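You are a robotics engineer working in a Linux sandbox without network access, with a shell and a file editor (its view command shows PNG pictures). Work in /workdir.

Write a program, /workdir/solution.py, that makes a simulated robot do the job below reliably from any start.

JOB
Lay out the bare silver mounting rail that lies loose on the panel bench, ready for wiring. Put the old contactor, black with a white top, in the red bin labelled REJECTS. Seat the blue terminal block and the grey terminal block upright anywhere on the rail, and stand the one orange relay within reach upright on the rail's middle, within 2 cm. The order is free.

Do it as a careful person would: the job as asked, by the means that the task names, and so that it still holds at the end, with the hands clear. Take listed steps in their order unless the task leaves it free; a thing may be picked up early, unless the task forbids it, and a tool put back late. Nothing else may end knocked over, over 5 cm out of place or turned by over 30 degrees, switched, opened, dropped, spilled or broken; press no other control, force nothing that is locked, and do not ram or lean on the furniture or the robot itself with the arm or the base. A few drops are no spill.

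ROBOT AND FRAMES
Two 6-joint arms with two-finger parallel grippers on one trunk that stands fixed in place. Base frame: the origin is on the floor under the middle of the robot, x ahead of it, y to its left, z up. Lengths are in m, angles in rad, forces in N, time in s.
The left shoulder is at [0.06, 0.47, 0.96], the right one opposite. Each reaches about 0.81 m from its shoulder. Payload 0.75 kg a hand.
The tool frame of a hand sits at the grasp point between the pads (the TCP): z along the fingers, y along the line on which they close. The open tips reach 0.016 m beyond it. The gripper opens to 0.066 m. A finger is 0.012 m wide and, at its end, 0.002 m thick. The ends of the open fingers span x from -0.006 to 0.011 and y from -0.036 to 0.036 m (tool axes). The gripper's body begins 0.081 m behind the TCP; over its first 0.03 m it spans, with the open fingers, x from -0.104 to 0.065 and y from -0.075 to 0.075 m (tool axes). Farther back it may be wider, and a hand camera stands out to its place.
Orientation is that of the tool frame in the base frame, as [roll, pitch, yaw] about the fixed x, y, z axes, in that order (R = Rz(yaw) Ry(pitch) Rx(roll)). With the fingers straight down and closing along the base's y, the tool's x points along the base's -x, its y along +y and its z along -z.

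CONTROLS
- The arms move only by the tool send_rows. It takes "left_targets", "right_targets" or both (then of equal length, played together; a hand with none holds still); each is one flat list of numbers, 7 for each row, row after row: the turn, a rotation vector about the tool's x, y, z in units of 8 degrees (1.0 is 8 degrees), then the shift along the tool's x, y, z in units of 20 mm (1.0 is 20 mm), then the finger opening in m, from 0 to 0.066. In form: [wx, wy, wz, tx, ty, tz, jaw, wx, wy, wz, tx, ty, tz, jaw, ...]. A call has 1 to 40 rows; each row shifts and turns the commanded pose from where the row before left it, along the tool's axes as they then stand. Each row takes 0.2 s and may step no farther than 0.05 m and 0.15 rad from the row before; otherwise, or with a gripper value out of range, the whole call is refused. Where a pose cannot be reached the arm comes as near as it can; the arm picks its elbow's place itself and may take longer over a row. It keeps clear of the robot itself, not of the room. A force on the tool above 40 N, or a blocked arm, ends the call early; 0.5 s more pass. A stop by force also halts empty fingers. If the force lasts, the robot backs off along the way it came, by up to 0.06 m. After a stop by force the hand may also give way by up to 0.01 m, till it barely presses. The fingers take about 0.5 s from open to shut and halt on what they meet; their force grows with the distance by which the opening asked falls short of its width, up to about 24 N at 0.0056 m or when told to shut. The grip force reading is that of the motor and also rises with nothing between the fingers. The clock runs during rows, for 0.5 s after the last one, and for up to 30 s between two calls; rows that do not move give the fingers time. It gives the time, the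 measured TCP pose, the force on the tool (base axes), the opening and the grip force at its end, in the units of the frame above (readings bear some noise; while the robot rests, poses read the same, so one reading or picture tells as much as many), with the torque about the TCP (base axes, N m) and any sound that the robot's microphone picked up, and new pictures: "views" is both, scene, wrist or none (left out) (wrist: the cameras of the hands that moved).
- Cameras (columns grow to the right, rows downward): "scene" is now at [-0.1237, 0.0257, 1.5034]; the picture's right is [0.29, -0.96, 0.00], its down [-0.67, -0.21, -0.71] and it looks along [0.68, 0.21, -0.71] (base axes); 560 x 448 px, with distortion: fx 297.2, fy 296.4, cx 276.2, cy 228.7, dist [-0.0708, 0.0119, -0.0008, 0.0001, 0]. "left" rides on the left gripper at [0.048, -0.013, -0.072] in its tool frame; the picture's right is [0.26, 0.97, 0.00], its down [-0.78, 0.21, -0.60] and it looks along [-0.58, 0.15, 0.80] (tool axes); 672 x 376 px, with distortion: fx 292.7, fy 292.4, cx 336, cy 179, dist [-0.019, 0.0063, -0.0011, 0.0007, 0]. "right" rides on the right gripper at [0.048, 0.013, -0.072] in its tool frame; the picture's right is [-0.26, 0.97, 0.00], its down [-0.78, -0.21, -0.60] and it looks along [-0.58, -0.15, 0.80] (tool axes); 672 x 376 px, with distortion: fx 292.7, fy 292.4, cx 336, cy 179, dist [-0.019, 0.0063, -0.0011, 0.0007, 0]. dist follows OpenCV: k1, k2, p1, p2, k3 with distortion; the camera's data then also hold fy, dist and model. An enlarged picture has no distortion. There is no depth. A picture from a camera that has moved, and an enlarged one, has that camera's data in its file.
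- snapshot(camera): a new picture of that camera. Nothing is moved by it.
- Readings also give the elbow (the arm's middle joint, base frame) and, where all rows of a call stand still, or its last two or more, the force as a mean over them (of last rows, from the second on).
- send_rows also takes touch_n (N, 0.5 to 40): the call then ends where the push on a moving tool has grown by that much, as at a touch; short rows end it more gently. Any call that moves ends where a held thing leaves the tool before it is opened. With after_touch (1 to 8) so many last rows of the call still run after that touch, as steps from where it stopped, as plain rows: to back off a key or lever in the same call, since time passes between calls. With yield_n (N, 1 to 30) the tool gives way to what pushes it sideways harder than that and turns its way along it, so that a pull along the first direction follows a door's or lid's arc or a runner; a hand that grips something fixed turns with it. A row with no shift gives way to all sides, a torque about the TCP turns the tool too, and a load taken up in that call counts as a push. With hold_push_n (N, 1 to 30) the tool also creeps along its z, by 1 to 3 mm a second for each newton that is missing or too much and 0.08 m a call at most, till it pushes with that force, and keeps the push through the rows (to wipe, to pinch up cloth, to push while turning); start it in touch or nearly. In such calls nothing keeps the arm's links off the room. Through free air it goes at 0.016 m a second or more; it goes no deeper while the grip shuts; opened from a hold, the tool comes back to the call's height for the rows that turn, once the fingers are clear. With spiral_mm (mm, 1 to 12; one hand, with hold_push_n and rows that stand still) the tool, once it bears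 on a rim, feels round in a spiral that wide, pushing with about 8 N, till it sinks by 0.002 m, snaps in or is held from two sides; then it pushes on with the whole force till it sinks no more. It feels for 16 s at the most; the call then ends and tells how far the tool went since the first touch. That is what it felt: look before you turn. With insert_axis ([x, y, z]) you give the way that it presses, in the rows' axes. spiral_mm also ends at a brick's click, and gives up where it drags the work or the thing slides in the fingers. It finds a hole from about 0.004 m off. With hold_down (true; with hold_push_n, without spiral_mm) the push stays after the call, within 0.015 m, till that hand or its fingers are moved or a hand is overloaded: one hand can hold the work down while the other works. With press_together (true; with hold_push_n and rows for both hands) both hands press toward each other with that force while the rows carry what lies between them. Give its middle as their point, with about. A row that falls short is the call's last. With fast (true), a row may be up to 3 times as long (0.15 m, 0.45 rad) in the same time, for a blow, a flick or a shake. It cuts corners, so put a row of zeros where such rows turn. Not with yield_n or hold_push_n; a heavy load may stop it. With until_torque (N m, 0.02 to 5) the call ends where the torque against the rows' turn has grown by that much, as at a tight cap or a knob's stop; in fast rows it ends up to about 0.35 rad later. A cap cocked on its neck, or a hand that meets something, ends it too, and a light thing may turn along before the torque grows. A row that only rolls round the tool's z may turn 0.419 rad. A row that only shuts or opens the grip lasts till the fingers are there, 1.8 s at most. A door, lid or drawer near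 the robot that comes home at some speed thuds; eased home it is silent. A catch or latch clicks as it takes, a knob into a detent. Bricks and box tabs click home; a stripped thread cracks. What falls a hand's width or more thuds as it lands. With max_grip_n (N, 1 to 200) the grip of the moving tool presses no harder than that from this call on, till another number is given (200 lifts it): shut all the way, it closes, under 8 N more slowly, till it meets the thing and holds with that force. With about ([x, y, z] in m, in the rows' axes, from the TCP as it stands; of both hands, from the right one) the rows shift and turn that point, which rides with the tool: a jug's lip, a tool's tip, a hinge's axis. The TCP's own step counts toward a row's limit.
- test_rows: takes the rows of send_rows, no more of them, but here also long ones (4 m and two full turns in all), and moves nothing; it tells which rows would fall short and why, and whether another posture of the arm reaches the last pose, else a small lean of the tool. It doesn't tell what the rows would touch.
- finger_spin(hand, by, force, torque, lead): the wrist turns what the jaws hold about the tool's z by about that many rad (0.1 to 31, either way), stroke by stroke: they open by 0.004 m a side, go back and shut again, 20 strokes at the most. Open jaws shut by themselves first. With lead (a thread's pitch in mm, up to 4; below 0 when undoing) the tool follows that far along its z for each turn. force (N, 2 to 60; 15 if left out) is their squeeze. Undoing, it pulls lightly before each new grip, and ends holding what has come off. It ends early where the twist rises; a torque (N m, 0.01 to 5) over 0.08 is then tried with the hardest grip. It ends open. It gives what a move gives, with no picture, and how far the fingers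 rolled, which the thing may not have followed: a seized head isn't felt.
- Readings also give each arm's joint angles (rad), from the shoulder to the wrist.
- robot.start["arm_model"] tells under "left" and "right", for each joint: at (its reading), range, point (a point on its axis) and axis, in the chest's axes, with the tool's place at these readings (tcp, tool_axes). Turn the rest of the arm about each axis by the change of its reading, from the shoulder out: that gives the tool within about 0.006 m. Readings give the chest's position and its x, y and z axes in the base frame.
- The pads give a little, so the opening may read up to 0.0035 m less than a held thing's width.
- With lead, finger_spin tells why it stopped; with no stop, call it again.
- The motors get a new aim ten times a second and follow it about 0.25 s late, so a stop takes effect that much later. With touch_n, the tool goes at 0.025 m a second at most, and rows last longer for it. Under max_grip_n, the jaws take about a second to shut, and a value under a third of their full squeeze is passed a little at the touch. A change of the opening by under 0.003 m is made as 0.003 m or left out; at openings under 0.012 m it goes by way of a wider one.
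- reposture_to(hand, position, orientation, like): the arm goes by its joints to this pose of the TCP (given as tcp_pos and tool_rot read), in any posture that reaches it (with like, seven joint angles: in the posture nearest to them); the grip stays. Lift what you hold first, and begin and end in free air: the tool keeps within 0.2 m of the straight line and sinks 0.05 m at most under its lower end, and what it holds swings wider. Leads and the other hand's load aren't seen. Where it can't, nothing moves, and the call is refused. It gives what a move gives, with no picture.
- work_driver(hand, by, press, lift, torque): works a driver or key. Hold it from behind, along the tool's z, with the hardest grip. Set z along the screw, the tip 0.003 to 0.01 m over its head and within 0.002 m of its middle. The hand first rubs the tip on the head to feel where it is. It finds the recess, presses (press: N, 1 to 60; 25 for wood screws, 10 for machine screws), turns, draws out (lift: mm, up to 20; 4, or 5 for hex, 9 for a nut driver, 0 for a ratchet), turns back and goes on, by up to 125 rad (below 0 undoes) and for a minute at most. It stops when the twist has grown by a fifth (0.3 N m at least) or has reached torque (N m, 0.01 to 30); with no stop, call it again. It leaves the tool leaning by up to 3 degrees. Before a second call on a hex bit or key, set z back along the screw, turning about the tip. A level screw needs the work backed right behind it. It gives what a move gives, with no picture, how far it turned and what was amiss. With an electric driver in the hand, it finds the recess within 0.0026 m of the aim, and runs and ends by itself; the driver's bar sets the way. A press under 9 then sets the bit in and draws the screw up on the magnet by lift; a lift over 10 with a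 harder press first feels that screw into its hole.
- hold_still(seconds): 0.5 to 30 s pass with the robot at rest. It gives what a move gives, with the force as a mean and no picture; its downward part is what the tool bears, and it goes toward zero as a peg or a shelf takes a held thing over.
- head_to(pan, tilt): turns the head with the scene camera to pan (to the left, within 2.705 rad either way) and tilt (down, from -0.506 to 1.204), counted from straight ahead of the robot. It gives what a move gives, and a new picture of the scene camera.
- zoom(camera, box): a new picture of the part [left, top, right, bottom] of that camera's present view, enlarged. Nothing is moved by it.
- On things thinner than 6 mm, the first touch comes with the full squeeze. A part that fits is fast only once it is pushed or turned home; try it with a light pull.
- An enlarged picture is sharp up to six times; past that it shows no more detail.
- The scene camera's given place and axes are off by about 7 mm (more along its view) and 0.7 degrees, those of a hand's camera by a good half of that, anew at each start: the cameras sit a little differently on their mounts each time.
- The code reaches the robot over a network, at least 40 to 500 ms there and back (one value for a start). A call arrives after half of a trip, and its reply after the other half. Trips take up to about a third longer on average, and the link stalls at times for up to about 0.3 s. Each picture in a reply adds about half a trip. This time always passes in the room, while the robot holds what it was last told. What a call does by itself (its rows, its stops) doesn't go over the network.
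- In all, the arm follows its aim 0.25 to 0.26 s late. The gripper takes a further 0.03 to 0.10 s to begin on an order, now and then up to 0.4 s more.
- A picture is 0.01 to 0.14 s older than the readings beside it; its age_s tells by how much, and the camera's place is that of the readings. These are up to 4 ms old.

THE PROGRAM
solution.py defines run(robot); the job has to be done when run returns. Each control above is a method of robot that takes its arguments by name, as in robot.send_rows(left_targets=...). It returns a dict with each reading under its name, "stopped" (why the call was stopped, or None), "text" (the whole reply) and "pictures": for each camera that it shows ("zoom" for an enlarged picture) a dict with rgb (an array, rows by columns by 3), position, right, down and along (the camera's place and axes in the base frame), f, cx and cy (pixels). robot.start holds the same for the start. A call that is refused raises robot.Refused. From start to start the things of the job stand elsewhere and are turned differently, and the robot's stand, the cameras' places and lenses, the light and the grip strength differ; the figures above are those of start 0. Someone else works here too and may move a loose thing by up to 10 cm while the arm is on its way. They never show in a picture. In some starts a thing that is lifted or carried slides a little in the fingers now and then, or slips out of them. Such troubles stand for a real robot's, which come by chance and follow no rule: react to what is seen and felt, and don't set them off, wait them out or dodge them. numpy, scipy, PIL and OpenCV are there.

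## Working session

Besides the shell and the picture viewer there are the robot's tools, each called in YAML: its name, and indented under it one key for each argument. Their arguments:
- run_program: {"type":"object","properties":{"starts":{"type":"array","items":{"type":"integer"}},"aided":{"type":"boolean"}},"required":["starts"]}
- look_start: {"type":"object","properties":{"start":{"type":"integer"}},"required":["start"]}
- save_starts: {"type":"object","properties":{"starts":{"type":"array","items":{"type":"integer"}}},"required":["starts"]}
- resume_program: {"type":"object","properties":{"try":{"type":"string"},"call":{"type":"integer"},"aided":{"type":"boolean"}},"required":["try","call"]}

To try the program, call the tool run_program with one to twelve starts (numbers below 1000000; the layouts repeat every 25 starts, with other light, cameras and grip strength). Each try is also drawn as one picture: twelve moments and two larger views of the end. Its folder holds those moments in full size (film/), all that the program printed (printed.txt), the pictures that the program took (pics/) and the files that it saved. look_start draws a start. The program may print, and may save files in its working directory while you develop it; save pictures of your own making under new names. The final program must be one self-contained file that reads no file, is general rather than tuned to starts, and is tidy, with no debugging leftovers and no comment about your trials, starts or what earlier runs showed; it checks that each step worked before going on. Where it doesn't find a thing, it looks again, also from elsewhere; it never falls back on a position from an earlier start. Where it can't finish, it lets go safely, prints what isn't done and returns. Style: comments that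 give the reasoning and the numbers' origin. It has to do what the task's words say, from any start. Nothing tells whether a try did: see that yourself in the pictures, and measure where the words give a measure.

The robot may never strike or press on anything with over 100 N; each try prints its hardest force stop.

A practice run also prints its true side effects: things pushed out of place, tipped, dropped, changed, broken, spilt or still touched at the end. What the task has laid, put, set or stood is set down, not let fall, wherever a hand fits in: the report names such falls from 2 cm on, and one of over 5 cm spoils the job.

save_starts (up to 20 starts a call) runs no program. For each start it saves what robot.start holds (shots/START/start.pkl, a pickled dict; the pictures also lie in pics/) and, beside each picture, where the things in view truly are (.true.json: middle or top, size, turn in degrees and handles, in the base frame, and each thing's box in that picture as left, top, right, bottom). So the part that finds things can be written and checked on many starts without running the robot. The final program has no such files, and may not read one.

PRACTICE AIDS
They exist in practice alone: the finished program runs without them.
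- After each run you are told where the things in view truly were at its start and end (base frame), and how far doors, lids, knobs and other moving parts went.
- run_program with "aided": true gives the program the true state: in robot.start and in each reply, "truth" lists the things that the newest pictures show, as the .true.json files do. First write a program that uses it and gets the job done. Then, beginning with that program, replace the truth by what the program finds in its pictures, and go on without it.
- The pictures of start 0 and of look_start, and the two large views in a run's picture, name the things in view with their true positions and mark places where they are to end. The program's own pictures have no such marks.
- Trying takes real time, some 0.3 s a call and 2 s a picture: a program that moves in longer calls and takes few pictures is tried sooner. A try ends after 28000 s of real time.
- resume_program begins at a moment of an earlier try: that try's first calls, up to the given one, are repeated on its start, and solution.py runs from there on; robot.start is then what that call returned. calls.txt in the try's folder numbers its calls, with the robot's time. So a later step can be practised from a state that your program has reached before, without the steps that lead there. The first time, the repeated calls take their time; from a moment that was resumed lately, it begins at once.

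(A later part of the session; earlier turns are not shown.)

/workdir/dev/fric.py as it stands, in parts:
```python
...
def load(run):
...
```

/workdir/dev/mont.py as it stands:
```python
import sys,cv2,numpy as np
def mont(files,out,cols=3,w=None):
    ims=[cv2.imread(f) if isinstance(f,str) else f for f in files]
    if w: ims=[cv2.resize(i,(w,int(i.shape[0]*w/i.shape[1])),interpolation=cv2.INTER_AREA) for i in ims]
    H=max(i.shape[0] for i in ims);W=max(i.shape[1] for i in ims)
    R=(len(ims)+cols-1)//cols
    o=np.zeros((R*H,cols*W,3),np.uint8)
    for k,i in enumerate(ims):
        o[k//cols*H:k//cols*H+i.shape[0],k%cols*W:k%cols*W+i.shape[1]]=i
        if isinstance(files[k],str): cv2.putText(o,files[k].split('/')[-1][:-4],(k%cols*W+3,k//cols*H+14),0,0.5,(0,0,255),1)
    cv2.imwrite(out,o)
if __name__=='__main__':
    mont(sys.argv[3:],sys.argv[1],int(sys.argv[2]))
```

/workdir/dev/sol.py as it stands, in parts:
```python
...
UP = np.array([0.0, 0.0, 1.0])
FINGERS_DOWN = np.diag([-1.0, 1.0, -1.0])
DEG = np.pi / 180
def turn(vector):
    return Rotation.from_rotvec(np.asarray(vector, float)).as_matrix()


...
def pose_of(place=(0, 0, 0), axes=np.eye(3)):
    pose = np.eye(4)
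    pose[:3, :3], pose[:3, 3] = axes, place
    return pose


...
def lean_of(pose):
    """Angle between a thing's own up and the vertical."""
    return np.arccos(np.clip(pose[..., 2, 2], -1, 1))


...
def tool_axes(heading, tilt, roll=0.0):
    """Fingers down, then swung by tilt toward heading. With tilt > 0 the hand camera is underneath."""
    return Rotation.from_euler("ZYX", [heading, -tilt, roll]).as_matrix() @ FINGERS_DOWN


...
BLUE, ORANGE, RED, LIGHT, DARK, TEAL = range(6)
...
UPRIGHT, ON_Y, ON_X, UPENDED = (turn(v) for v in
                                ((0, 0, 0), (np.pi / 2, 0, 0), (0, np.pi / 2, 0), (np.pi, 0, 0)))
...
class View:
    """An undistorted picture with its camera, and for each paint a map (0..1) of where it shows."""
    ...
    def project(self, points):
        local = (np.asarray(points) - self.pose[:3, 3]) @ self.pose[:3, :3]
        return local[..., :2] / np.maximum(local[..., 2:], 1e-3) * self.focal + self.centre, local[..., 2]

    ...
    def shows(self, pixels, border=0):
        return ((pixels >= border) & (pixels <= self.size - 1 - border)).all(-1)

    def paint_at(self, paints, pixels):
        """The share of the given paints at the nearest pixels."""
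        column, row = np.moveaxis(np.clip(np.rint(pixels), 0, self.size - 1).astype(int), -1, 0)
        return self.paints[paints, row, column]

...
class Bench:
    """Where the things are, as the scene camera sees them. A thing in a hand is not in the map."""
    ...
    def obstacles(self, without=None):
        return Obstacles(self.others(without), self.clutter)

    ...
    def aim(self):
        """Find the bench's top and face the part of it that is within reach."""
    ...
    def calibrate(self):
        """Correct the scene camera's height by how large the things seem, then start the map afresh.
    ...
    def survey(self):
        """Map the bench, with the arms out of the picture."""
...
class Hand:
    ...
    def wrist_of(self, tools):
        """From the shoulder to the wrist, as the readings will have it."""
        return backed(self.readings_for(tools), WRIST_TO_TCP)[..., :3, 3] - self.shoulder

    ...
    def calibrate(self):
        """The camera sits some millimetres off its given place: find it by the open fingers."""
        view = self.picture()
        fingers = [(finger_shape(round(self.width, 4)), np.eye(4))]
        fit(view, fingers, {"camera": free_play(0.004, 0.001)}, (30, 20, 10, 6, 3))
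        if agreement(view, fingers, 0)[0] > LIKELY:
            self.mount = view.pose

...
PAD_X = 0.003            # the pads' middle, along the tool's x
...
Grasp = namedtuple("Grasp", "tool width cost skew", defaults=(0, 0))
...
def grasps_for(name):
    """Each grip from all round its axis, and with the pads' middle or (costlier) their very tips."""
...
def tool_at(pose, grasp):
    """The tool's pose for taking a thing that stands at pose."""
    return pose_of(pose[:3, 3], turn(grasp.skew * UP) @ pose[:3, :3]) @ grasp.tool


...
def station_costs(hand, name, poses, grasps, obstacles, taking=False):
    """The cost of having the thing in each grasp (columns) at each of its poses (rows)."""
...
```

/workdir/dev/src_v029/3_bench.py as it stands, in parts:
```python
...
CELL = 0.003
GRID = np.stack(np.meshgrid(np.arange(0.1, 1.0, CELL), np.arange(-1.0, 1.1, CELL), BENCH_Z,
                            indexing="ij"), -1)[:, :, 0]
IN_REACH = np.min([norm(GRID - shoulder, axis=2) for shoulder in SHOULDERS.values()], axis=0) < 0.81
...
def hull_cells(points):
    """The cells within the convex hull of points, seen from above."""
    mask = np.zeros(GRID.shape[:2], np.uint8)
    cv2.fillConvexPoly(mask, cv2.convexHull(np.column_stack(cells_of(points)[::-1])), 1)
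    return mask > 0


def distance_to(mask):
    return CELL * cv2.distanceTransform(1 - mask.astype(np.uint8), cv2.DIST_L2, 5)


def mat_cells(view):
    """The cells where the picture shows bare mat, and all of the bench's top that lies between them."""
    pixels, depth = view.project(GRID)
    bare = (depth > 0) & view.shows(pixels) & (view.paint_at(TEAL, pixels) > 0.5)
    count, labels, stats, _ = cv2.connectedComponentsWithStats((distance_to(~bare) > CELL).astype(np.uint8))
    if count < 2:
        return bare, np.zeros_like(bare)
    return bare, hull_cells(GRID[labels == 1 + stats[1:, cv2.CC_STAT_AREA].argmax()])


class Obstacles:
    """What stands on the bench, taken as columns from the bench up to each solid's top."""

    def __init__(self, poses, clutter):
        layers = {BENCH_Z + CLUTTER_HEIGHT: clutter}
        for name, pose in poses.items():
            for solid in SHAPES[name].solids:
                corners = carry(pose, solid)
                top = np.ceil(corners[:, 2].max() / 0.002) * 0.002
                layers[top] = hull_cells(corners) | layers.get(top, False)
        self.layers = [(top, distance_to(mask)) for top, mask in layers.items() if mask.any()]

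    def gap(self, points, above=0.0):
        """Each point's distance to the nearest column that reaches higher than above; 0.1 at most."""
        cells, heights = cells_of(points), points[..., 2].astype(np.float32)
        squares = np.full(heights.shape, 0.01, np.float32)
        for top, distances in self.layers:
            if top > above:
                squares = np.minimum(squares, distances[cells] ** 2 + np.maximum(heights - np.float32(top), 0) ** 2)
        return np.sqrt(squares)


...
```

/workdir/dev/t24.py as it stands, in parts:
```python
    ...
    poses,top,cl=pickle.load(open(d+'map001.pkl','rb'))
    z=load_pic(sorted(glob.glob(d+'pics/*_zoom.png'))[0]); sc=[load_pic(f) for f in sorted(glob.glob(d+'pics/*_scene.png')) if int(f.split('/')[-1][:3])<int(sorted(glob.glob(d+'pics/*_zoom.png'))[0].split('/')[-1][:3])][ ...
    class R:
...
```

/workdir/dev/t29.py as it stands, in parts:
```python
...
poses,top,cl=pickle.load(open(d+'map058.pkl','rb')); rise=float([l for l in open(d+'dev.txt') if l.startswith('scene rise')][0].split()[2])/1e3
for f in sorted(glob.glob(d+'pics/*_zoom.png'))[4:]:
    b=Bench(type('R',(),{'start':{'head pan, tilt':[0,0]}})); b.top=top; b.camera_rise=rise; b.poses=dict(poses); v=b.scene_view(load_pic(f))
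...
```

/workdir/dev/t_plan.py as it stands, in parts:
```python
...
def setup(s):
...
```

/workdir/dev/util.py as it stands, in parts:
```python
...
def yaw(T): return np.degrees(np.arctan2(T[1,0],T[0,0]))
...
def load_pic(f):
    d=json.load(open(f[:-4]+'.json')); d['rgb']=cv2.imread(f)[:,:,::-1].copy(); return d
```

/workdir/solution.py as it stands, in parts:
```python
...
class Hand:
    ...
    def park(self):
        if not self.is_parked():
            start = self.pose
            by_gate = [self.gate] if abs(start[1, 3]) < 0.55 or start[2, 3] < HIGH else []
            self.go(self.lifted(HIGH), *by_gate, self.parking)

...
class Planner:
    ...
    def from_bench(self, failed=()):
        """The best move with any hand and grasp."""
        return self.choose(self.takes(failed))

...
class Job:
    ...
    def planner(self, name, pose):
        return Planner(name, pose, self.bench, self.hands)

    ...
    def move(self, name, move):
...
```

View /workdir/dev/o.png

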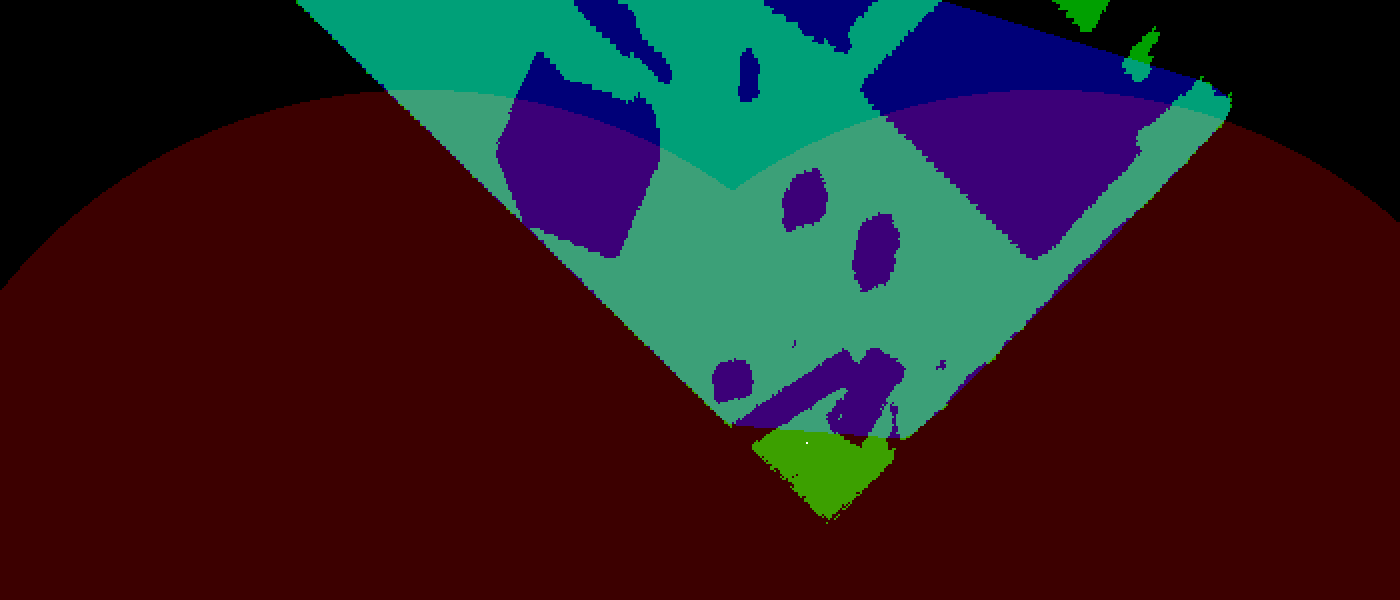

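```bash
cd /workdir; python - <<'E'
p='src/3_bench.py'; s=open(p).read()
old=s[s.index("    count, labels, stats, _ = cv2.connectedComponentsWithStats"):s.index("class Obstacles")]
new='''    count, labels, stats, _ = cv2.connectedComponentsWithStats((distance_to(~bare) > CELL).astype(np.uint8))
    if count < 2:
        return bare, np.zeros_like(bare)
    # Things may cut a corner off the largest patch, so patches of over 10 cm2 right beside it count too.
    areas = stats[:, cv2.CC_STAT_AREA] * CELL ** 2 * (np.arange(count) > 0)
    beside = np.unique(labels[distance_to(hull_cells(GRID[labels == areas.argmax()])) < 0.05])
    return bare, hull_cells(GRID[np.isin(labels, [areas.argmax(), *beside[areas[beside] > 0.001]])])


'''
s=s.replace(old,new); open(p,'w').write(s)
E
dev/build.sh final; cat > dev/t35.py <<'E'
from util import *
# the bench's top on every saved start: old rule against new
def old(view):
    pixels, depth = view.project(GRID)
    bare = (depth > 0) & view.shows(pixels) & (view.paint_at(TEAL, pixels) > 0.5)
    count, labels, stats, _ = cv2.connectedComponentsWithStats((distance_to(~bare) > CELL).astype(np.uint8))
    return hull_cells(GRID[labels == 1 + stats[1:, cv2.CC_STAT_AREA].argmax()])
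ims=[]
for d in sorted(glob.glob('../runs/02[6-9]_start*/')):
    for f in sorted(glob.glob(d+'pics/*_scene.png'))[1:3]+sorted(glob.glob(d+'pics/*_zoom.png'))[:40:3]:
        v=View(load_pic(f)); a=old(v); bare,t=mat_cells(v); ex=(t&~a&IN_REACH).sum()*CELL**2*1e4
        if ex>15:
            print(f[8:],round(ex))
            im=np.zeros(GRID.shape[:2]+(3,),np.uint8); im[...,0]=a*150; im[...,1]=bare*160; im[...,2]=t*120
            im=im[::-1,::-1][:,120:620].copy(); cv2.putText(im,f[8:].replace('/pics/',' ')[:-4],(5,290),0,0.5,(255,255,255)); ims.append(im)
print(len(ims)); ims=ims[::len(ims)//16+1][:16]; ims+= [ims[0]*0]*(-len(ims)%4)
cv2.imwrite('o.png',np.vstack([np.hstack(ims[k:k+4]) for k in range(0,len(ims),4)]))
E
cd dev; OMP_NUM_THREADS=1 python t35.py | tail -60
```

```text
026_start224/pics/142_zoom.png 324
029_start301/pics/015_scene.png 188
2
```

```bash
cd /workdir; cat dev/t_plan.py; ls runs/029_start341/pics | grep -E "scene.png|zoom.png"; cat > dev/t36.py <<'E'
from util import *
np.set_printoptions(precision=3)
d='../runs/029_start341/pics/'
sc=sorted(glob.glob(d+'*_scene.png')); zs=sorted(glob.glob(d+'*_zoom.png'))
class R:
    start={'head pan, tilt':[0,0]}
    sc=load_pic(sc[2]); z=load_pic(zs[0])
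    def head_to(**k): return {'pictures':{'scene':R.sc}}
    def zoom(**k): return {'pictures':{'zoom':R.z}}
b=Bench(R); b.calibrate(); R.sc=load_pic(sc[-1]); b.aim()
for z in zs[1:]:
    R.z=load_pic(z); s=b.survey(); print(z[-12:],{n:round(v,2) for n,v in s.items()},b.camera_rise)
    print('   ',' '.join(f'{n}:{p[:3,3]}{yaw(p):.0f}' for n,p in b.poses.items()))
    pickle.dump((b.poses,b.top,b.clutter,b.camera_rise),open(f'm341_{z[-12:-9]}.pkl','wb'))
E
cd dev; OMP_NUM_THREADS=1 python t36.py
```

```text
from util import *
import json,os
extra={21:(0.7,0.322,36),15:(0.805,0.389,133),16:(0.701,0.252,120),19:(0.661,0.192,0),20:(0.705,0.18,81),0:(0.651,0.287,102),1:(0.724,0.213,67),2:(0.704,0.15,134),6:(0.715,0.334,165)}
P0,top,cl=pickle.load(open('map_25.pkl','rb'))
def setup(s):
    th={}
    for c in ['scene','left','right']:
        for t in json.load(open(f'../shots/{s}/pics/000_{c}.true.json'))['things']: th[(t['name'],tuple(t.get('centre',t.get('top',()))))]=t
    tp=truth_poses(th.values())
    if 'bin' not in tp:
        x,y,a=extra.get(s,(0.68,0.25,17*s)); tp['bin']=pose_of((x,y,BENCH_Z),turn((0,0,a*DEG)))
    class R:
        start=pickle.load(open(f'../shots/{s}/start.pkl','rb'))
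        class Refused(Exception): pass
        def reposture_to(**k): raise R.Refused()
    b=Bench(R); b.poses=tp; b.top=top if s!=12 else pickle.load(open('map_37.pkl','rb'))[1]
    return b,[Hand(R,k,b) for k in SHOULDERS]
if __name__=='__main__':
  for s in [int(a) for a in sys.argv[1:]] or range(25):
    b,hands=setup(s); o='';t0=time.time()
    tot=0
    for k in range(9):
        names=[n for n in BASES if not b.is_done(n)]
        if not names: break
        for n in (names if os.environ.get('FIXED') else best_order(names,b,hands)):
            m=Planner(n,b.poses[n],b,hands).from_bench()
            if m.hand: break
        if m.hand is None: o+=' NONE';break
        T=tool_at(b.poses[n],m.grasp); G=m.goal@m.grasp.tool
        rr=lambda T,h: 1e3*max(norm(m.hand.wrist_of(T)),norm(m.hand.wrist_of(shifted(backed(T,0.015),h*UP))))
        o+=f' | {n[:3]} {m.hand.side[0]}{m.cost:.0f}/g{m.grasp.cost:.0f}/{np.degrees(np.arcsin(T[2,0]))*-1:.0f}/{rr(T,0.02):.0f}>{rr(G,0.075 if m.base=="bin" else 0.02):.0f}'+('' if m.base else '*')
        if not o.count(n[:3])>1: tot+=m.cost
        b.poses[n]=m.goal
    print(s,f'{tot:.0f}',o,f'{time.time()-t0:.0f}s',flush=True)
000_scene.png
015_scene.png
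016_scene.png
017_zoom.png
018_scene.png
019_scene.png
020_zoom.png
063_zoom.png
103_zoom.png
148_zoom.png
149_zoom.png
181_zoom.png
020_zoom.png {'bin': np.float64(0.89), 'blue block': np.float64(0.94), 'contactor': np.float64(0.98), 'relay': np.float64(0.97), 'rail': np.float64(1.0), 'grey block': np.float64(1.0)} -0.00388822758119578
    bin:[0.71  0.251 0.86 ]118 blue block:[0.459 0.07  0.86 ]164 contactor:[ 0.472 -0.036  0.86 ]45 relay:[ 0.539 -0.167  0.86 ]24 rail:[0.6   0.129 0.86 ]134 grey block:[ 0.667 -0.039  0.86 ]154
063_zoom.png {'bin': np.float64(0.87), 'blue block': np.float64(0.94), 'contactor': np.float64(0.86), 'relay': np.float64(0.97), 'rail': np.float64(1.0), 'grey block': np.float64(1.0)} -0.00388822758119578
    bin:[0.709 0.251 0.86 ]118 blue block:[0.459 0.07  0.86 ]163 contactor:[0.687 0.257 0.863]49 relay:[ 0.539 -0.167  0.86 ]24 rail:[0.6   0.129 0.86 ]134 grey block:[ 0.667 -0.038  0.86 ]154
103_zoom.png {'bin': np.float64(0.87), 'blue block': np.float64(0.94), 'contactor': np.float64(0.91), 'relay': np.float64(0.97), 'rail': np.float64(1.0), 'grey block': np.float64(1.0)} -0.00388822758119578
    bin:[0.709 0.251 0.86 ]118 blue block:[0.459 0.07  0.86 ]164 contactor:[0.688 0.257 0.863]48 relay:[ 0.395 -0.06   0.86 ]40 rail:[0.6   0.129 0.86 ]134 grey block:[ 0.667 -0.038  0.86 ]154
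148_zoom.png {'bin': np.float64(0.86), 'blue block': np.float64(0.94), 'contactor': np.float64(0.91), 'relay': np.float64(0.83), 'rail': np.float64(0.97), 'grey block': np.float64(1.0)} -0.00388822758119578
    bin:[0.709 0.25  0.86 ]118 blue block:[0.459 0.07  0.86 ]164 contactor:[0.687 0.257 0.863]49 relay:[0.597 0.128 0.868]-41 rail:[0.6   0.129 0.86 ]134 grey block:[ 0.667 -0.038  0.86 ]154
149_zoom.png {'bin': np.float64(0.82), 'blue block': np.float64(1.0), 'contactor': np.float64(0.83), 'relay': np.float64(0.85), 'rail': np.float64(0.93), 'grey block': 0.0} -0.00388822758119578
    bin:[0.706 0.252 0.86 ]120 blue block:[0.458 0.069 0.86 ]162 contactor:[0.686 0.256 0.863]45 relay:[0.596 0.128 0.868]-47 rail:[0.598 0.127 0.86 ]134
181_zoom.png {'bin': np.float64(0.87), 'blue block': np.float64(1.0), 'contactor': np.float64(0.91), 'relay': np.float64(0.81), 'rail': np.float64(0.96), 'grey block': np.float64(1.0)} -0.00388822758119578
    bin:[0.709 0.25  0.86 ]118 blue block:[0.543 0.189 0.868]43 contactor:[0.687 0.257 0.863]49 relay:[0.597 0.128 0.868]-45 rail:[0.599 0.129 0.86 ]134 grey block:[ 0.667 -0.039  0.86 ]154
```

View /workdir/dev/o.png

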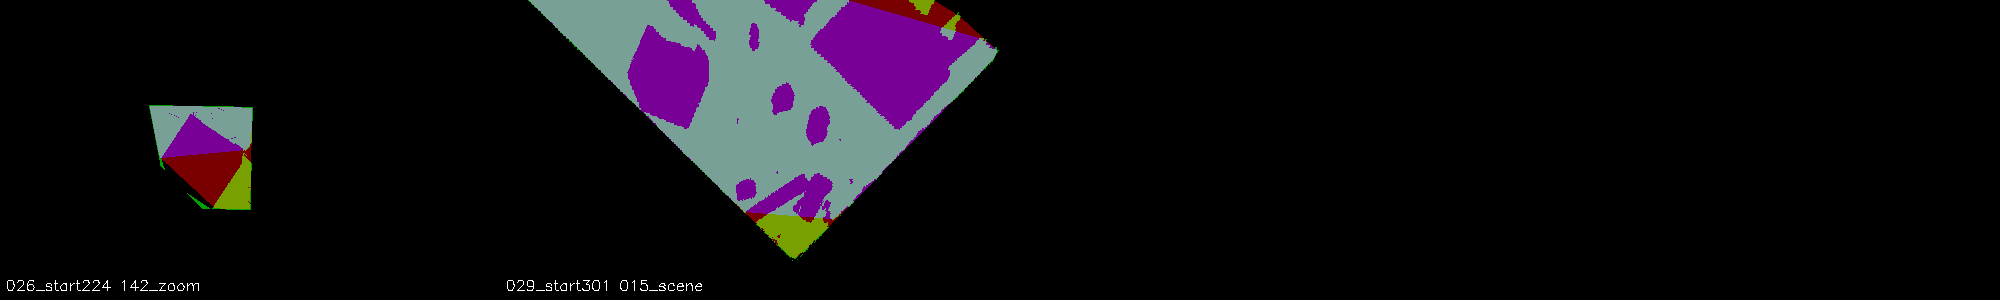

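```bash
cd /workdir; cat > dev/t37.py <<'E'
from t_plan import *
import sol
np.set_printoptions(precision=3)
b,hands=setup(16); b.poses,b.top,b.clutter,b.camera_rise=pickle.load(open('m341_181.pkl','rb'))
n='grey block'; P=b.poses[n]; G=grasps_for(n); ob=b.obstacles(n)
for FR in (0.597,0.6,0.603,0.606,0.61,0.62):
    sol.FULL_REACH=FR
    for h in hands:
        c=station_costs(h,n,P[None],G,ob,True)[0]+[g.cost for g in G]
        ks=np.argsort(c)[:3]
        print(FR,h.side,np.isfinite(c).sum(),[(round(c[k]),G[k].width,round(G[k].skew/DEG),G[k].cost,round(lean_of(tool_at(P,G[k])@pose_of(axes=FINGERS_DOWN))/DEG),round(1e3*norm(h.wrist_of(tool_at(P,G[k]))))) for k in ks if np.isfinite(c[k])])
E
cd dev; OMP_NUM_THREADS=1 python t37.py; grep -h -i "grey\|terminal" ../runs/0{26,28}_start{241,316}/printed.txt | head; python - <<'E'
import json
for c in ['scene']:
    for t in json.load(open(f'/workdir/shots/16/pics/000_{c}.true.json'))['things']: print(t['name'],t.get('centre'),t.get('yaw'))
E
```

```text
0.597 left 0 []
0.597 right 0 []
0.6 left 0 []
0.6 right 2 [(33, 0.016, 30, 17.5, 60, 598), (34, 0.016, 30, 15.5, 60, 597)]
0.603 left 1 [(30, 0.016, 0, 12.0, 60, 602)]
0.603 right 4 [(26, 0.016, 30, 9.5, 60, 603), (27, 0.016, 30, 11.5, 60, 600), (32, 0.016, 30, 17.5, 60, 598)]
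0.606 left 2 [(25, 0.016, 0, 6.0, 60, 605), (29, 0.016, 0, 12.0, 60, 602)]
0.606 right 5 [(25, 0.016, 30, 9.5, 60, 603), (26, 0.016, 30, 11.5, 60, 600), (29, 0.056, 0, 13.0, 52, 604)]
0.61 left 5 [(23, 0.016, 0, 4.0, 60, 608), (24, 0.016, 0, 6.0, 60, 605), (29, 0.016, 0, 12.0, 60, 602)]
0.61 right 7 [(24, 0.056, 0, 7.0, 52, 607), (25, 0.016, 30, 9.5, 60, 603), (26, 0.056, 0, 5.0, 52, 609)]
0.62 left 11 [(20, 0.016, 0, 4.0, 60, 620), (21, 0.016, -15, 5.75, 60, 616), (22, 0.016, 0, 4.0, 60, 608)]
0.62 right 13 [(21, 0.016, 30, 9.5, 53, 616), (21, 0.016, 30, 7.5, 53, 615), (22, 0.016, 30, 9.5, 53, 613)]
Not done: the grey block is not on the rail.
contactor [0.467, -0.032, 0.9] -136.0
terminal block [0.455, 0.074, 0.882] -18.0
mounting rail [0.595, 0.131, 0.864] -47.0
terminal block [0.66, -0.035, 0.882] 154.0
relay [0.532, -0.162, 0.887] 23.0grep: ../runs/026_start241/printed.txt: No such file or directory
grep: ../runs/026_start316/printed.txt: No such file or directory
grep: ../runs/028_start241/printed.txt: No such file or directory
```

```bash
cd /workdir; cat > dev/t38.py <<'E'
from t_plan import *
import sol
np.set_printoptions(precision=3)
b,hands=setup(16); b.poses,b.top,b.clutter,b.camera_rise=pickle.load(open('m341_181.pkl','rb'))
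n='grey block'; P=b.poses[n]; ob=b.obstacles(n)
sol.FULL_REACH=0.62
def gs(axis,point,width,skews,depths=(0.006,0.010,0.014)):
    across = pose_of(point, (turn(np.pi / 2 * UP), UPRIGHT, ON_Y)[axis]); out=[]
    for depth in depths:
        out.append([Grasp(across @ pose_of(axes=tool_axes(h, t)) @ pose_of((-PAD_X, 0, -depth)),width,0,s*DEG) for h in (0,np.pi) for t in np.arange(-180,180,7.5)*DEG for s in skews])
    return out
for lab,a in {'mid25 s30':(1,(0,0,0.025),0.016,(30,-30)),'mid34 s30':(1,(0,0,0.034),0.016,(30,-30)),'mid34 s45':(1,(0,0,0.034),0.016,(45,-45)),'mid25 s45':(1,(0,0,0.025),0.016,(45,-45)),
   'end s0':(1,(0.015,0,0.029),0.016,(0,)),'end s15':(1,(0.015,0,0.029),0.016,(15,-15)),'end s30':(1,(0.015,0,0.029),0.016,(30,-30)),'end31 s30':(1,(0.012,0,0.032),0.016,(30,-30)),
   'wide16':(0,(0,0,0.016),0.056,(0,)),'wide22':(0,(0,0,0.022),0.056,(0,))}.items():
    o=f'{lab:10s}'
    for h in hands:
        o+=' '+h.side
        for G in gs(*a):
            c=station_costs(h,n,P[None],G,ob,True)[0]; r=np.array([1e3*norm(h.wrist_of(tool_at(P,g))) for g in G]); r[np.isinf(c)]=999; k=r.argmin()
            o+=f' {r[k]:.0f}/{np.degrees(lean_of(tool_at(P,G[k])@pose_of(axes=FINGERS_DOWN))):.0f}/c{c[k]:.0f}' if r[k]<999 else ' ---'
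    print(o)
print(pickle.load(open('../shots/16/start.pkl','rb'))['arm_model']['right'])
E
cd dev; OMP_NUM_THREADS=1 python t38.py; cat hook.py | head -80; grep -h "skew" ../runs/02[67]_start*/dev.txt | head -30
```

```text
mid25 s30  left --- --- --- right 615/53/c14 613/53/c13 597/60/c16
mid34 s30  left --- --- --- right 603/60/c14 600/60/c13 598/60/c12
mid34 s45  left --- --- --- right 579/60/c10 576/60/c9 573/60/c9
mid25 s45  left --- --- --- right 594/53/c10 591/53/c9 572/60/c13
end s0     left 608/60/c18 605/60/c16 602/60/c15 right --- --- ---
end s15    left 601/60/c16 598/60/c15 594/60/c14 right --- --- ---
end s30    left --- --- --- right 591/60/c15 589/60/c14 586/60/c13
end31 s30  left --- --- --- right 594/60/c14 591/60/c13 589/60/c12
wide16     left --- --- --- right 609/52/c19 607/52/c15 604/52/c14
wide22     left --- --- --- right 610/52/c14 607/52/c13 605/52/c12
{'at': [1.04755, 0.26581, 0.0, 1.0294, 0.00157, 1.86052, 1.04615], 'range': [[-3.05433, 3.05433], [-1.81514, 1.22173], [0.0, 0.0], [0.03491, 3.10669], [-3.05433, 3.05433], [-1.8326, 2.19911], [-3.05433, 3.05433]], 'point': [[0.06, -0.47, -0.0481], [0.06, -0.47, 0.0], [0.06, -0.47, 0.0], [0.1281, -0.352, 0.2738], [0.2243, -0.1853, 0.3283], [0.2723, -0.1019, 0.3555], [0.2715, -0.1031, 0.2507]], 'axis': [[0.0, 0.0, 1.0], [-0.8662, 0.4997, 0.0], [0.0, 0.0, 0.0], [-0.8662, 0.4997, 0.0], [0.4809, 0.8335, 0.2721], [-0.8664, 0.4994, 0.0015], [-0.0084, -0.0115, -0.9999]], 'slides': [False, False, False, False, False, False, False], 'tcp': [0.2707, -0.1042, 0.1557], 'tool_axes': [[-1.0, -0.0009, 0.0076], [-0.001, 0.9999, -0.0115], [-0.0076, -0.0115, -0.9999]]}


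# ================= DEV HOOKS =================
import time as _t, pickle as _pk, traceback as _tb
np.set_printoptions(precision=1, suppress=True, linewidth=200)
_LOG = open("dev.txt", "w"); _N = [0]; _LAST = {}
def _p(*a): print(*a, file=_LOG, flush=True)
def _draw(view, things, tag):
    im = np.clip(view.rgb[:, :, ::-1], 0, 255).astype(np.uint8).copy()
    for k in range(len(things)):
        o = outline(view, things, k)
        if o is None: continue
        t, ok = find_edges(view, o, 3)
        for uv, g, tt in zip(o.pixels, ok, t):
            cv2.circle(im, tuple(int(v) for v in uv.round()), 1, (0, 255, 255) if g and abs(tt) < 1.5 else (255, 0, 255), -1)
    _N[0] += 1; cv2.imwrite(f"v{_N[0]:03d}_{tag}.jpg", im); return _N[0]
def _wrap(cls, name):
    def deco(f):
        old = getattr(cls, name)
        setattr(cls, name, lambda self, *a, **k: f(old, self, *a, **k))
    return deco
def _yaw(T): return np.degrees(np.arctan2(T[1, 0], T[0, 0]))
@_wrap(Hand, "picture")
def _(old, self):
    _LAST["view"] = old(self); return _LAST["view"]
@_wrap(Hand, "look")
def _(old, self, focus=None, **k):
    p0, g0, ok = self.pose, self.grip, False
    state = ({a: b for a, b in vars(self).items() if a not in ("robot", "bench", "view")}, dict(self.bench.poses), focus, k)
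    try:
        r = old(self, focus, **k); ok = True if r else None; return r
    finally:
        v = _LAST["view"]; T = v.pose @ inv(self.mount)
        th = things_of(self.bench.poses) + [(finger_shape(round(self.width, 4)), T)] + ([(SHAPES[self.held], T @ self.grip)] if self.held else [])
        n = _draw(v, th, "look"); names = list(self.bench.poses) + ["fing", "held"]
        pic = dict(_LAST["reply"]["pictures"][self.side]); pic["rgb"] = cv2.imencode(".png", pic["rgb"])[1]
        _pk.dump((state, pic, {a: b for a, b in _LAST["reply"].items() if a != "pictures"}), open(f"look{n:03d}.pkl", "wb"))
        sc = " ".join(f"{names[i][:4]}{s:.2f}/{c}" for i in range(len(th)) for s, c in [agreement(v, th, i)] if c >= 15)
        _p(f"  look{n} {focus} {'far' if k.get('far') else ''} {'' if ok else 'UNSEEN' if ok is None else 'FAIL'} dp", (T - p0)[:3, 3] * 1e3, "dr", np.degrees(turn_vector(T @ inv(p0))), sc,
           *(("dgrip", (self.grip - g0)[:3, 3] * 1e3, np.degrees(turn_vector(self.grip @ inv(g0))), f"low {(lowest_of(self.held, T @ self.grip) - BENCH_Z) * 1e3:.1f} lean {np.degrees(lean_of(T @ self.grip)):.1f}") if self.held else ()))
@_wrap(Hand, "calibrate")
def _(old, self):
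    m = self.mount; old(self); _p("calib", self.side, (self.mount - m)[:3, 3] * 1e3)
@_wrap(Hand, "follow")
def _(old, self, legs, *a, **k):
    r = old(self, legs, *a, **k); path = np.concatenate(legs)
    _p(f"    go {norm((path[-1] - path[0])[:3, 3]) * 1e3:.0f}mm miss", (self.reading - path[-1])[:3, 3] * 1e3, f"{np.degrees(angle_between(self.reading, path[-1])):.1f}deg d{norm(self.wrist_of(self.pose)) * 1e3:.0f} legs {len(legs)} F{norm(r[self.side + '_force']):.0f}", f"t={r['t']:.0f}", "lead", (self.lead * 1e3).round().astype(int), "sh", (self.breakaway[:, 1] * 1e3).round().astype(int),
       "SHORT" if "short" in r["text"] else "")
    return r
@_wrap(Hand, "set_fingers")
def _(old, self, o, *a, **k):
    old(self, o, *a, **k); _p(f"  fingers {o * 1e3:.0f} -> {self.width * 1e3:.1f}")
@_wrap(Bench, "overview")
def _(old, self):
    _LAST["ov"] = old(self); return _LAST["ov"]
@_wrap(Bench, "calibrate")
def _(old, self):
    old(self); _p(f"scene rise {self.camera_rise * 1e3:.1f}")
@_wrap(Bench, "survey")
def _(old, self):
    t = _t.time(); sc = old(self); n = _draw(_LAST["ov"], things_of(self.poses), "survey")
    _p(f"survey{n}", " | ".join(f"{k[:4]} {sc.get(k, 9):.2f} {T[0,3]*1e3:.0f},{T[1,3]*1e3:.0f},{(lowest_of(k,T)-BENCH_Z)*1e3:.0f} y{_yaw(T):.0f} l{np.degrees(lean_of(T)):.0f}{' DONE' if k in BASES and self.is_done(k) else ''}" for k, T in self.poses.items()), "MISSING" if len(self.poses) < 6 else "", f"{_t.time() - t:.0f}s")
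    _pk.dump((self.poses, self.top, self.clutter), open(f"map{n:03d}.pkl", "wb")); return sc
@_wrap(Job, "move")
def _(old, self, name, m):
    T = tool_at(self.bench.poses[name], m.grasp)
    _p(f"MOVE {name} {m.hand.side} cost {m.cost:.1f} w{m.grasp.width * 1e3:.0f} gc{m.grasp.cost:.0f} skew {np.degrees(m.grasp.skew):.0f} tilt {-np.degrees(np.arcsin(T[2, 0])):.0f} reach {norm(m.hand.wrist_of(T)):.3f} -> {m.base}", m.goal[:2, 3] * 1e3)
    return old(self, name, m)
@_wrap(Job, "take")
def _(old, self, *a):
    try: return old(self, *a)
    except Trouble as e: _p(" TROUBLE(take)", e); raise
@_wrap(Job, "set_down")
def _(old, self, hand, m, *a, **k):
    _p(f" SET cost {m.cost:.1f} {m.base}", m.goal[:2, 3] * 1e3 if m.hand else None)
    try: return old(self, hand, m, *a, **k)
    except Trouble as e: _p(" TROUBLE(set)", e); raise
@_wrap(Job, "look_around")
def _(old, self):
    _p("AROUND", self.bench.missing()); old(self); _p(" still", self.bench.missing())
MOVE contactor left cost 6.2 w41 gc3 skew 0 tilt 30 reach 0.497 -> bin [604. 268.]
MOVE grey block left cost 15.0 w16 gc2 skew 0 tilt 45 reach 0.587 -> rail [554.7  48.1]
MOVE relay right cost 3.2 w35 gc0 skew 0 tilt 37 reach 0.498 -> rail [496.2  -3.4]
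MOVE blue block left cost 3.4 w16 gc0 skew 0 tilt 30 reach 0.439 -> rail [443.7 -49.5]
MOVE contactor left cost 7.4 w44 gc0 skew 0 tilt -37 reach 0.541 -> bin [630.2 266.9]
MOVE grey block left cost 24.9 w16 gc8 skew -30 tilt 45 reach 0.592 -> rail [292.   -3.3]
MOVE grey block right cost 25.7 w16 gc10 skew 30 tilt 45 reach 0.574 -> rail [291.9  -3.3]
MOVE blue block left cost 8.0 w16 gc2 skew 0 tilt 23 reach 0.564 -> rail [387.1 110. ]
MOVE relay right cost 3.0 w35 gc0 skew 0 tilt 22 reach 0.509 -> rail [342.  56.]
MOVE contactor left cost 1.9 w44 gc0 skew 0 tilt 0 reach 0.522 -> bin [353.1 543.5]
MOVE relay left cost 1.8 w35 gc0 skew 0 tilt 15 reach 0.534 -> rail [397.5 279.1]
MOVE relay left cost 1.7 w35 gc0 skew 0 tilt 0 reach 0.511 -> rail [397.5 279.1]
MOVE grey block left cost 1.4 w16 gc0 skew 0 tilt 0 reach 0.517 -> rail [397.5 349. ]
MOVE blue block left cost 1.2 w16 gc0 skew 0 tilt -8 reach 0.411 -> rail [397.4 208.9]
MOVE contactor right cost 24.7 w44 gc0 skew 0 tilt 15 reach 0.464 -> None [316. -28.]
MOVE contactor right cost 26.2 w44 gc0 skew 0 tilt -15 reach 0.510 -> None [316. -28.]
MOVE contactor left cost 4.1 w44 gc0 skew 0 tilt 22 reach 0.509 -> bin [570.  239.4]
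MOVE relay right cost 1.2 w35 gc0 skew 0 tilt 23 reach 0.515 -> rail [427.6 -33.9]
MOVE grey block right cost 10.3 w56 gc7 skew 0 tilt 30 reach 0.547 -> rail [377.2 -82.4]
MOVE blue block left cost 2.6 w16 gc0 skew 0 tilt 30 reach 0.473 -> rail [478.1  14.8]
MOVE contactor left cost 18.9 w41 gc5 skew 0 tilt 52 reach 0.542 -> bin [662.8 128.9]
MOVE blue block left cost 4.2 w16 gc0 skew 0 tilt -15 reach 0.477 -> rail [427.5  52.8]
MOVE grey block right cost 12.5 w16 gc0 skew 0 tilt 37 reach 0.596 -> rail [512.4 -58.3]
MOVE relay right cost 3.1 w35 gc0 skew 0 tilt 30 reach 0.520 -> rail [469.9  -2.6]
MOVE grey block right cost 25.6 w16 gc6 skew 15 tilt 38 reach 0.596 -> rail [512.4 -58.2]
MOVE contactor left cost 13.2 w41 gc3 skew 0 tilt 53 reach 0.544 -> bin [640.  186.4]
MOVE grey block right cost 22.2 w56 gc7 skew 0 tilt 45 reach 0.576 -> rail [529.8  52. ]
MOVE relay right cost 12.3 w35 gc0 skew 0 tilt 45 reach 0.593 -> rail [486.6  10.3]
MOVE blue block left cost 3.2 w16 gc0 skew 0 tilt 30 reach 0.466 -> rail [436.8 -38.4]
MOVE contactor right cost 21.6 w44 gc0 skew 0 tilt 38 reach 0.498 -> None [388.  80.]
```

```bash
cd /workdir; sed -n 80,140p dev/hook.py; cat dev/build.sh; cp solution.py dev/solution_v030a_final.py
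dev/build.sh; cat >> solution.py <<'E'

def _do(self):
    variant = int(abs(self.bench.robot.start["left_tcp_pos"][0]) * 1e4 + abs(self.bench.robot.start["right_tcp_pos"][2]) * 1e4 + int(self.bench.robot.start["pictures"]["scene"]["rgb"].sum())) % 2
    def gs(point, skews):
        return [Grasp(pose_of(point) @ pose_of(axes=tool_axes(h, t)) @ pose_of((-PAD_X, 0, -d)), 0.016, x, s * DEG)
                for h in (0, np.pi) for t in np.arange(-180, 180, 7.5) * DEG for s in skews for d, x in ((0.006, 0), (0.01, 2))]
    G = gs((0, 0, 0.034), (45, -45)) if variant else gs((0.015, 0, 0.029), (30, -30)) + gs((-0.015, 0, 0.029), (30, -30))
    print("variant", "skew45" if variant else "end30")
    for hand in self.hands:
        hand.park(); hand.calibrate()
    self.bench.calibrate(); self.bench.survey()
    n = "grey block"; pl = self.planner(n, self.bench.poses[n]); pl.grasps = G
    m = pl.from_bench()
    if m.hand:
        self.move(n, m); self.bench.survey()
    else: print("no take")
Job.do = _do
E
```

```text
    _p("AROUND", self.bench.missing()); old(self); _p(" still", self.bench.missing())
@_wrap(Hand, "anchor")
def _(old, self):
    r = self.reading; old(self); _p("    ANCHOR", (self.reading - r)[:3, 3] * 1e3, _LAST.get("reply", {}).get("stopped") or "")
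_J = []
class _Spy:
    def __init__(s, r): s.r = r; s.start = r.start
    def __getattr__(s, n): return getattr(s.r, n)
    def send_rows(s, **k):
        r = s.r.send_rows(**k); _LAST["reply"] = r
        _J.append((k, {a: b for a, b in r.items() if a != "pictures"})); return r
    def reposture_to(s, **k):
        try: r = s.r.reposture_to(**k)
        except s.r.Refused as e: _p("    REFUSED", e); raise
        _J.append((k, {a: b for a, b in r.items() if a != "pictures"})); return r
_run = run
def run(robot):
    try: _run(_Spy(robot))
    except Exception: _p(_tb.format_exc()); __import__('sys').tracebacklimit = 0; raise
    finally: _pk.dump(({a: b for a, b in robot.start.items() if a != "pictures"}, _J), open("rows.pkl", "wb"))
@_wrap(Job, "next_move")
def _(old, self):
    if _LAST.get("reply", {}).get("t", 0) > 1250: _p("TIME CAP"); return None, None
    return old(self)
#!/bin/bash
# build.sh [final]
cd /workdir; cat src/[0-9]_*.py > dev/sol.py
if [ "$1" = final ]; then cp dev/sol.py solution.py; else cat dev/sol.py dev/hook.py $1 > solution.py; fi
python3 -m py_compile solution.py; rm -rf __pycache__
```

run_program:
  starts: [366,391,416,441,466,491,516,541]

```text
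start 366: the program ran to its end; ended at 256 s after 56 calls; force stops 0; side effects: none; picture: runs/030_start366/film.png
truly, at the start (base frame, m): contactor middle [0.467, -0.032, 0.9], turned -136.0 degrees; terminal block middle [0.455, 0.074, 0.882], turned -18.0 degrees; mounting rail middle [0.595, 0.131, 0.864], turned -47.0 degrees; terminal block middle [0.66, -0.035, 0.882], turned 154.0 degrees; relay middle [0.532, -0.162, 0.887], turned 23.0 degrees
truly, at the end (base frame, m): contactor middle [0.467, -0.032, 0.9], turned -136.0 degrees; terminal block middle [0.455, 0.074, 0.882], turned -18.0 degrees; mounting rail middle [0.595, 0.131, 0.864], turned -47.0 degrees; terminal block middle [0.333, 0.042, 0.882], turned -140.0 degrees; relay middle [0.532, -0.162, 0.887], turned 23.0 degrees
truly, parts that move: top panel bench drawer slides from 0 (shut) to 540 (open) mm: 0 at the start, 0 to 0 on the way, 0 at the end; marker printer print button slides from 0 (shut) to 4 (open) mm: -0 at the start, -0 to -0 on the way, -0 at the end; marker printer power switch turns from 0 (shut) to 50 (open) degrees: -0 at the start, -0 to -0 on the way, -0 at the end; second panel bench drawer slides from 0 (shut) to 540 (open) mm: 0 at the start, 0 to 0 on the way, 0 at the end
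variant skew45
Not done: the contactor is not in the bin.
Not done: the relay is not on the rail.
Not done: the grey block is not on the rail.
Not done: the blue block is not on the rail.

start 391: the program ran to its end; ended at 50 s after 15 calls; force stops 0; side effects: none; picture: runs/030_start391/film.png
truly, at the start (base frame, m): contactor middle [0.467, -0.032, 0.9], turned -135.0 degrees; terminal block middle [0.455, 0.074, 0.882], turned -18.0 degrees; mounting rail middle [0.595, 0.131, 0.864], turned -47.0 degrees; terminal block middle [0.66, -0.035, 0.882], turned 154.0 degrees; relay middle [0.532, -0.162, 0.887], turned 23.0 degrees
truly, at the end (base frame, m): contactor middle [0.467, -0.032, 0.9], turned -135.0 degrees; terminal block middle [0.455, 0.074, 0.882], turned -18.0 degrees; mounting rail middle [0.595, 0.131, 0.864], turned -47.0 degrees; terminal block middle [0.66, -0.035, 0.882], turned 154.0 degrees; relay middle [0.532, -0.162, 0.887], turned 23.0 degrees
variant end30
no take
Not done: the contactor is not in the bin.
Not done: the relay is not on the rail.
Not done: the grey block is not on the rail.
Not done: the blue block is not on the rail.

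start 416: the program ran to its end; ended at 51 s after 15 calls; force stops 0; side effects: none; picture: runs/030_start416/film.png
truly, at the start (base frame, m): contactor middle [0.467, -0.032, 0.9], turned -136.0 degrees; terminal block middle [0.455, 0.074, 0.882], turned -18.0 degrees; mounting rail middle [0.595, 0.131, 0.864], turned -47.0 degrees; terminal block middle [0.66, -0.035, 0.882], turned 154.0 degrees; relay middle [0.532, -0.162, 0.887], turned 23.0 degrees
truly, at the end (base frame, m): contactor middle [0.467, -0.032, 0.9], turned -136.0 degrees; terminal block middle [0.455, 0.074, 0.882], turned -18.0 degrees; mounting rail middle [0.595, 0.131, 0.864], turned -47.0 degrees; terminal block middle [0.66, -0.035, 0.882], turned 154.0 degrees; relay middle [0.532, -0.162, 0.887], turned 23.0 degrees
variant end30
no take
Not done: the contactor is not in the bin.
Not done: the relay is not on the rail.
Not done: the grey block is not on the rail.
Not done: the blue block is not on the rail.

start 441: the program ran to its end; ended at 51 s after 15 calls; force stops 0; side effects: none; picture: runs/030_start441/film.png
truly, at the start (base frame, m): contactor middle [0.467, -0.032, 0.9], turned -136.0 degrees; terminal block middle [0.455, 0.074, 0.882], turned -18.0 degrees; mounting rail middle [0.595, 0.131, 0.864], turned -47.0 degrees; terminal block middle [0.66, -0.035, 0.882], turned 154.0 degrees; relay middle [0.532, -0.162, 0.887], turned 23.0 degrees
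truly, at the end (base frame, m): contactor middle [0.467, -0.032, 0.9], turned -136.0 degrees; terminal block middle [0.455, 0.074, 0.882], turned -18.0 degrees; mounting rail middle [0.595, 0.131, 0.864], turned -47.0 degrees; terminal block middle [0.66, -0.035, 0.882], turned 154.0 degrees; relay middle [0.532, -0.162, 0.887], turned 23.0 degrees
variant end30
no take
Not done: the contactor is not in the bin.
Not done: the relay is not on the rail.
Not done: the grey block is not on the rail.
Not done: the blue block is not on the rail.

start 466: the program ran to its end; ended at 64 s after 16 calls; force stops 0; side effects: none; picture: runs/030_start466/film.png
truly, at the start (base frame, m): contactor middle [0.467, -0.032, 0.9], turned -136.0 degrees; terminal block middle [0.455, 0.074, 0.882], turned -18.0 degrees; mounting rail middle [0.595, 0.131, 0.864], turned -47.0 degrees; terminal block middle [0.66, -0.035, 0.882], turned 154.0 degrees; relay middle [0.532, -0.162, 0.887], turned 23.0 degrees
truly, at the end (base frame, m): contactor middle [0.467, -0.032, 0.9], turned -136.0 degrees; terminal block middle [0.455, 0.074, 0.882], turned -18.0 degrees; mounting rail middle [0.595, 0.131, 0.864], turned -47.0 degrees; terminal block middle [0.66, -0.035, 0.882], turned 154.0 degrees; relay middle [0.532, -0.162, 0.887], turned 23.0 degrees
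variant end30
no take
Not done: the contactor is not in the bin.
Not done: the relay is not on the rail.
Not done: the grey block is not on the rail.
Not done: the blue block is not on the rail.

start 491: the program ran to its end; ended at 48 s after 14 calls; force stops 0; side effects: none; picture: runs/030_start491/film.png
truly, at the start (base frame, m): contactor middle [0.467, -0.032, 0.9], turned -135.0 degrees; terminal block middle [0.455, 0.074, 0.882], turned -18.0 degrees; mounting rail middle [0.595, 0.131, 0.864], turned -47.0 degrees; terminal block middle [0.66, -0.035, 0.882], turned 154.0 degrees; relay middle [0.532, -0.162, 0.887], turned 23.0 degrees
truly, at the end (base frame, m): contactor middle [0.467, -0.032, 0.9], turned -135.0 degrees; terminal block middle [0.455, 0.074, 0.882], turned -18.0 degrees; mounting rail middle [0.595, 0.131, 0.864], turned -47.0 degrees; terminal block middle [0.66, -0.035, 0.882], turned 154.0 degrees; relay middle [0.532, -0.162, 0.887], turned 23.0 degrees
variant end30
no take
Not done: the contactor is not in the bin.
Not done: the relay is not on the rail.
Not done: the grey block is not on the rail.
Not done: the blue block is not on the rail.

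start 516: the program ran to its end; ended at 52 s after 15 calls; force stops 0; side effects: none; picture: runs/030_start516/film.png
truly, at the start (base frame, m): contactor middle [0.467, -0.032, 0.9], turned -135.0 degrees; terminal block middle [0.455, 0.074, 0.882], turned -18.0 degrees; mounting rail middle [0.595, 0.131, 0.864], turned -47.0 degrees; terminal block middle [0.66, -0.035, 0.882], turned 154.0 degrees; relay middle [0.532, -0.162, 0.887], turned 23.0 degrees
truly, at the end (base frame, m): contactor middle [0.467, -0.032, 0.9], turned -135.0 degrees; terminal block middle [0.455, 0.074, 0.882], turned -18.0 degrees; mounting rail middle [0.595, 0.131, 0.864], turned -47.0 degrees; terminal block middle [0.66, -0.035, 0.882], turned 154.0 degrees; relay middle [0.532, -0.162, 0.887], turned 23.0 degrees
variant end30
no take
Not done: the contactor is not in the bin.
Not done: the relay is not on the rail.
Not done: the grey block is not on the rail.
Not done: the blue block is not on the rail.

start 541: the program ran to its end; ended at 248 s after 57 calls; force stops 0; side effects: none; picture: runs/030_start541/film.png
truly, at the start (base frame, m): contactor middle [0.467, -0.032, 0.9], turned -135.0 degrees; terminal block middle [0.455, 0.074, 0.882], turned -18.0 degrees; mounting rail middle [0.595, 0.131, 0.864], turned -47.0 degrees; terminal block middle [0.66, -0.035, 0.882], turned 154.0 degrees; relay middle [0.532, -0.162, 0.887], turned 23.0 degrees
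truly, at the end (base frame, m): contactor middle [0.467, -0.032, 0.9], turned -135.0 degrees; terminal block middle [0.455, 0.074, 0.882], turned -18.0 degrees; mounting rail middle [0.595, 0.131, 0.864], turned -47.0 degrees; terminal block middle [0.348, -0.05, 0.882], turned -60.0 degrees; relay middle [0.532, -0.162, 0.887], turned 23.0 degrees
truly, parts that move: top panel bench drawer slides from 0 (shut) to 540 (open) mm: 0 at the start, 0 to 0 on the way, 0 at the end; marker printer print button slides from 0 (shut) to 4 (open) mm: -0 at the start, -0 to -0 on the way, -0 at the end; marker printer power switch turns from 0 (shut) to 50 (open) degrees: -0 at the start, -0 to -0 on the way, -0 at the end; second panel bench drawer slides from 0 (shut) to 540 (open) mm: 0 at the start, 0 to 0 on the way, 0 at the end
variant skew45
Not done: the contactor is not in the bin.
Not done: the relay is not on the rail.
Not done: the grey block is not on the rail.
Not done: the blue block is not on the rail.
```

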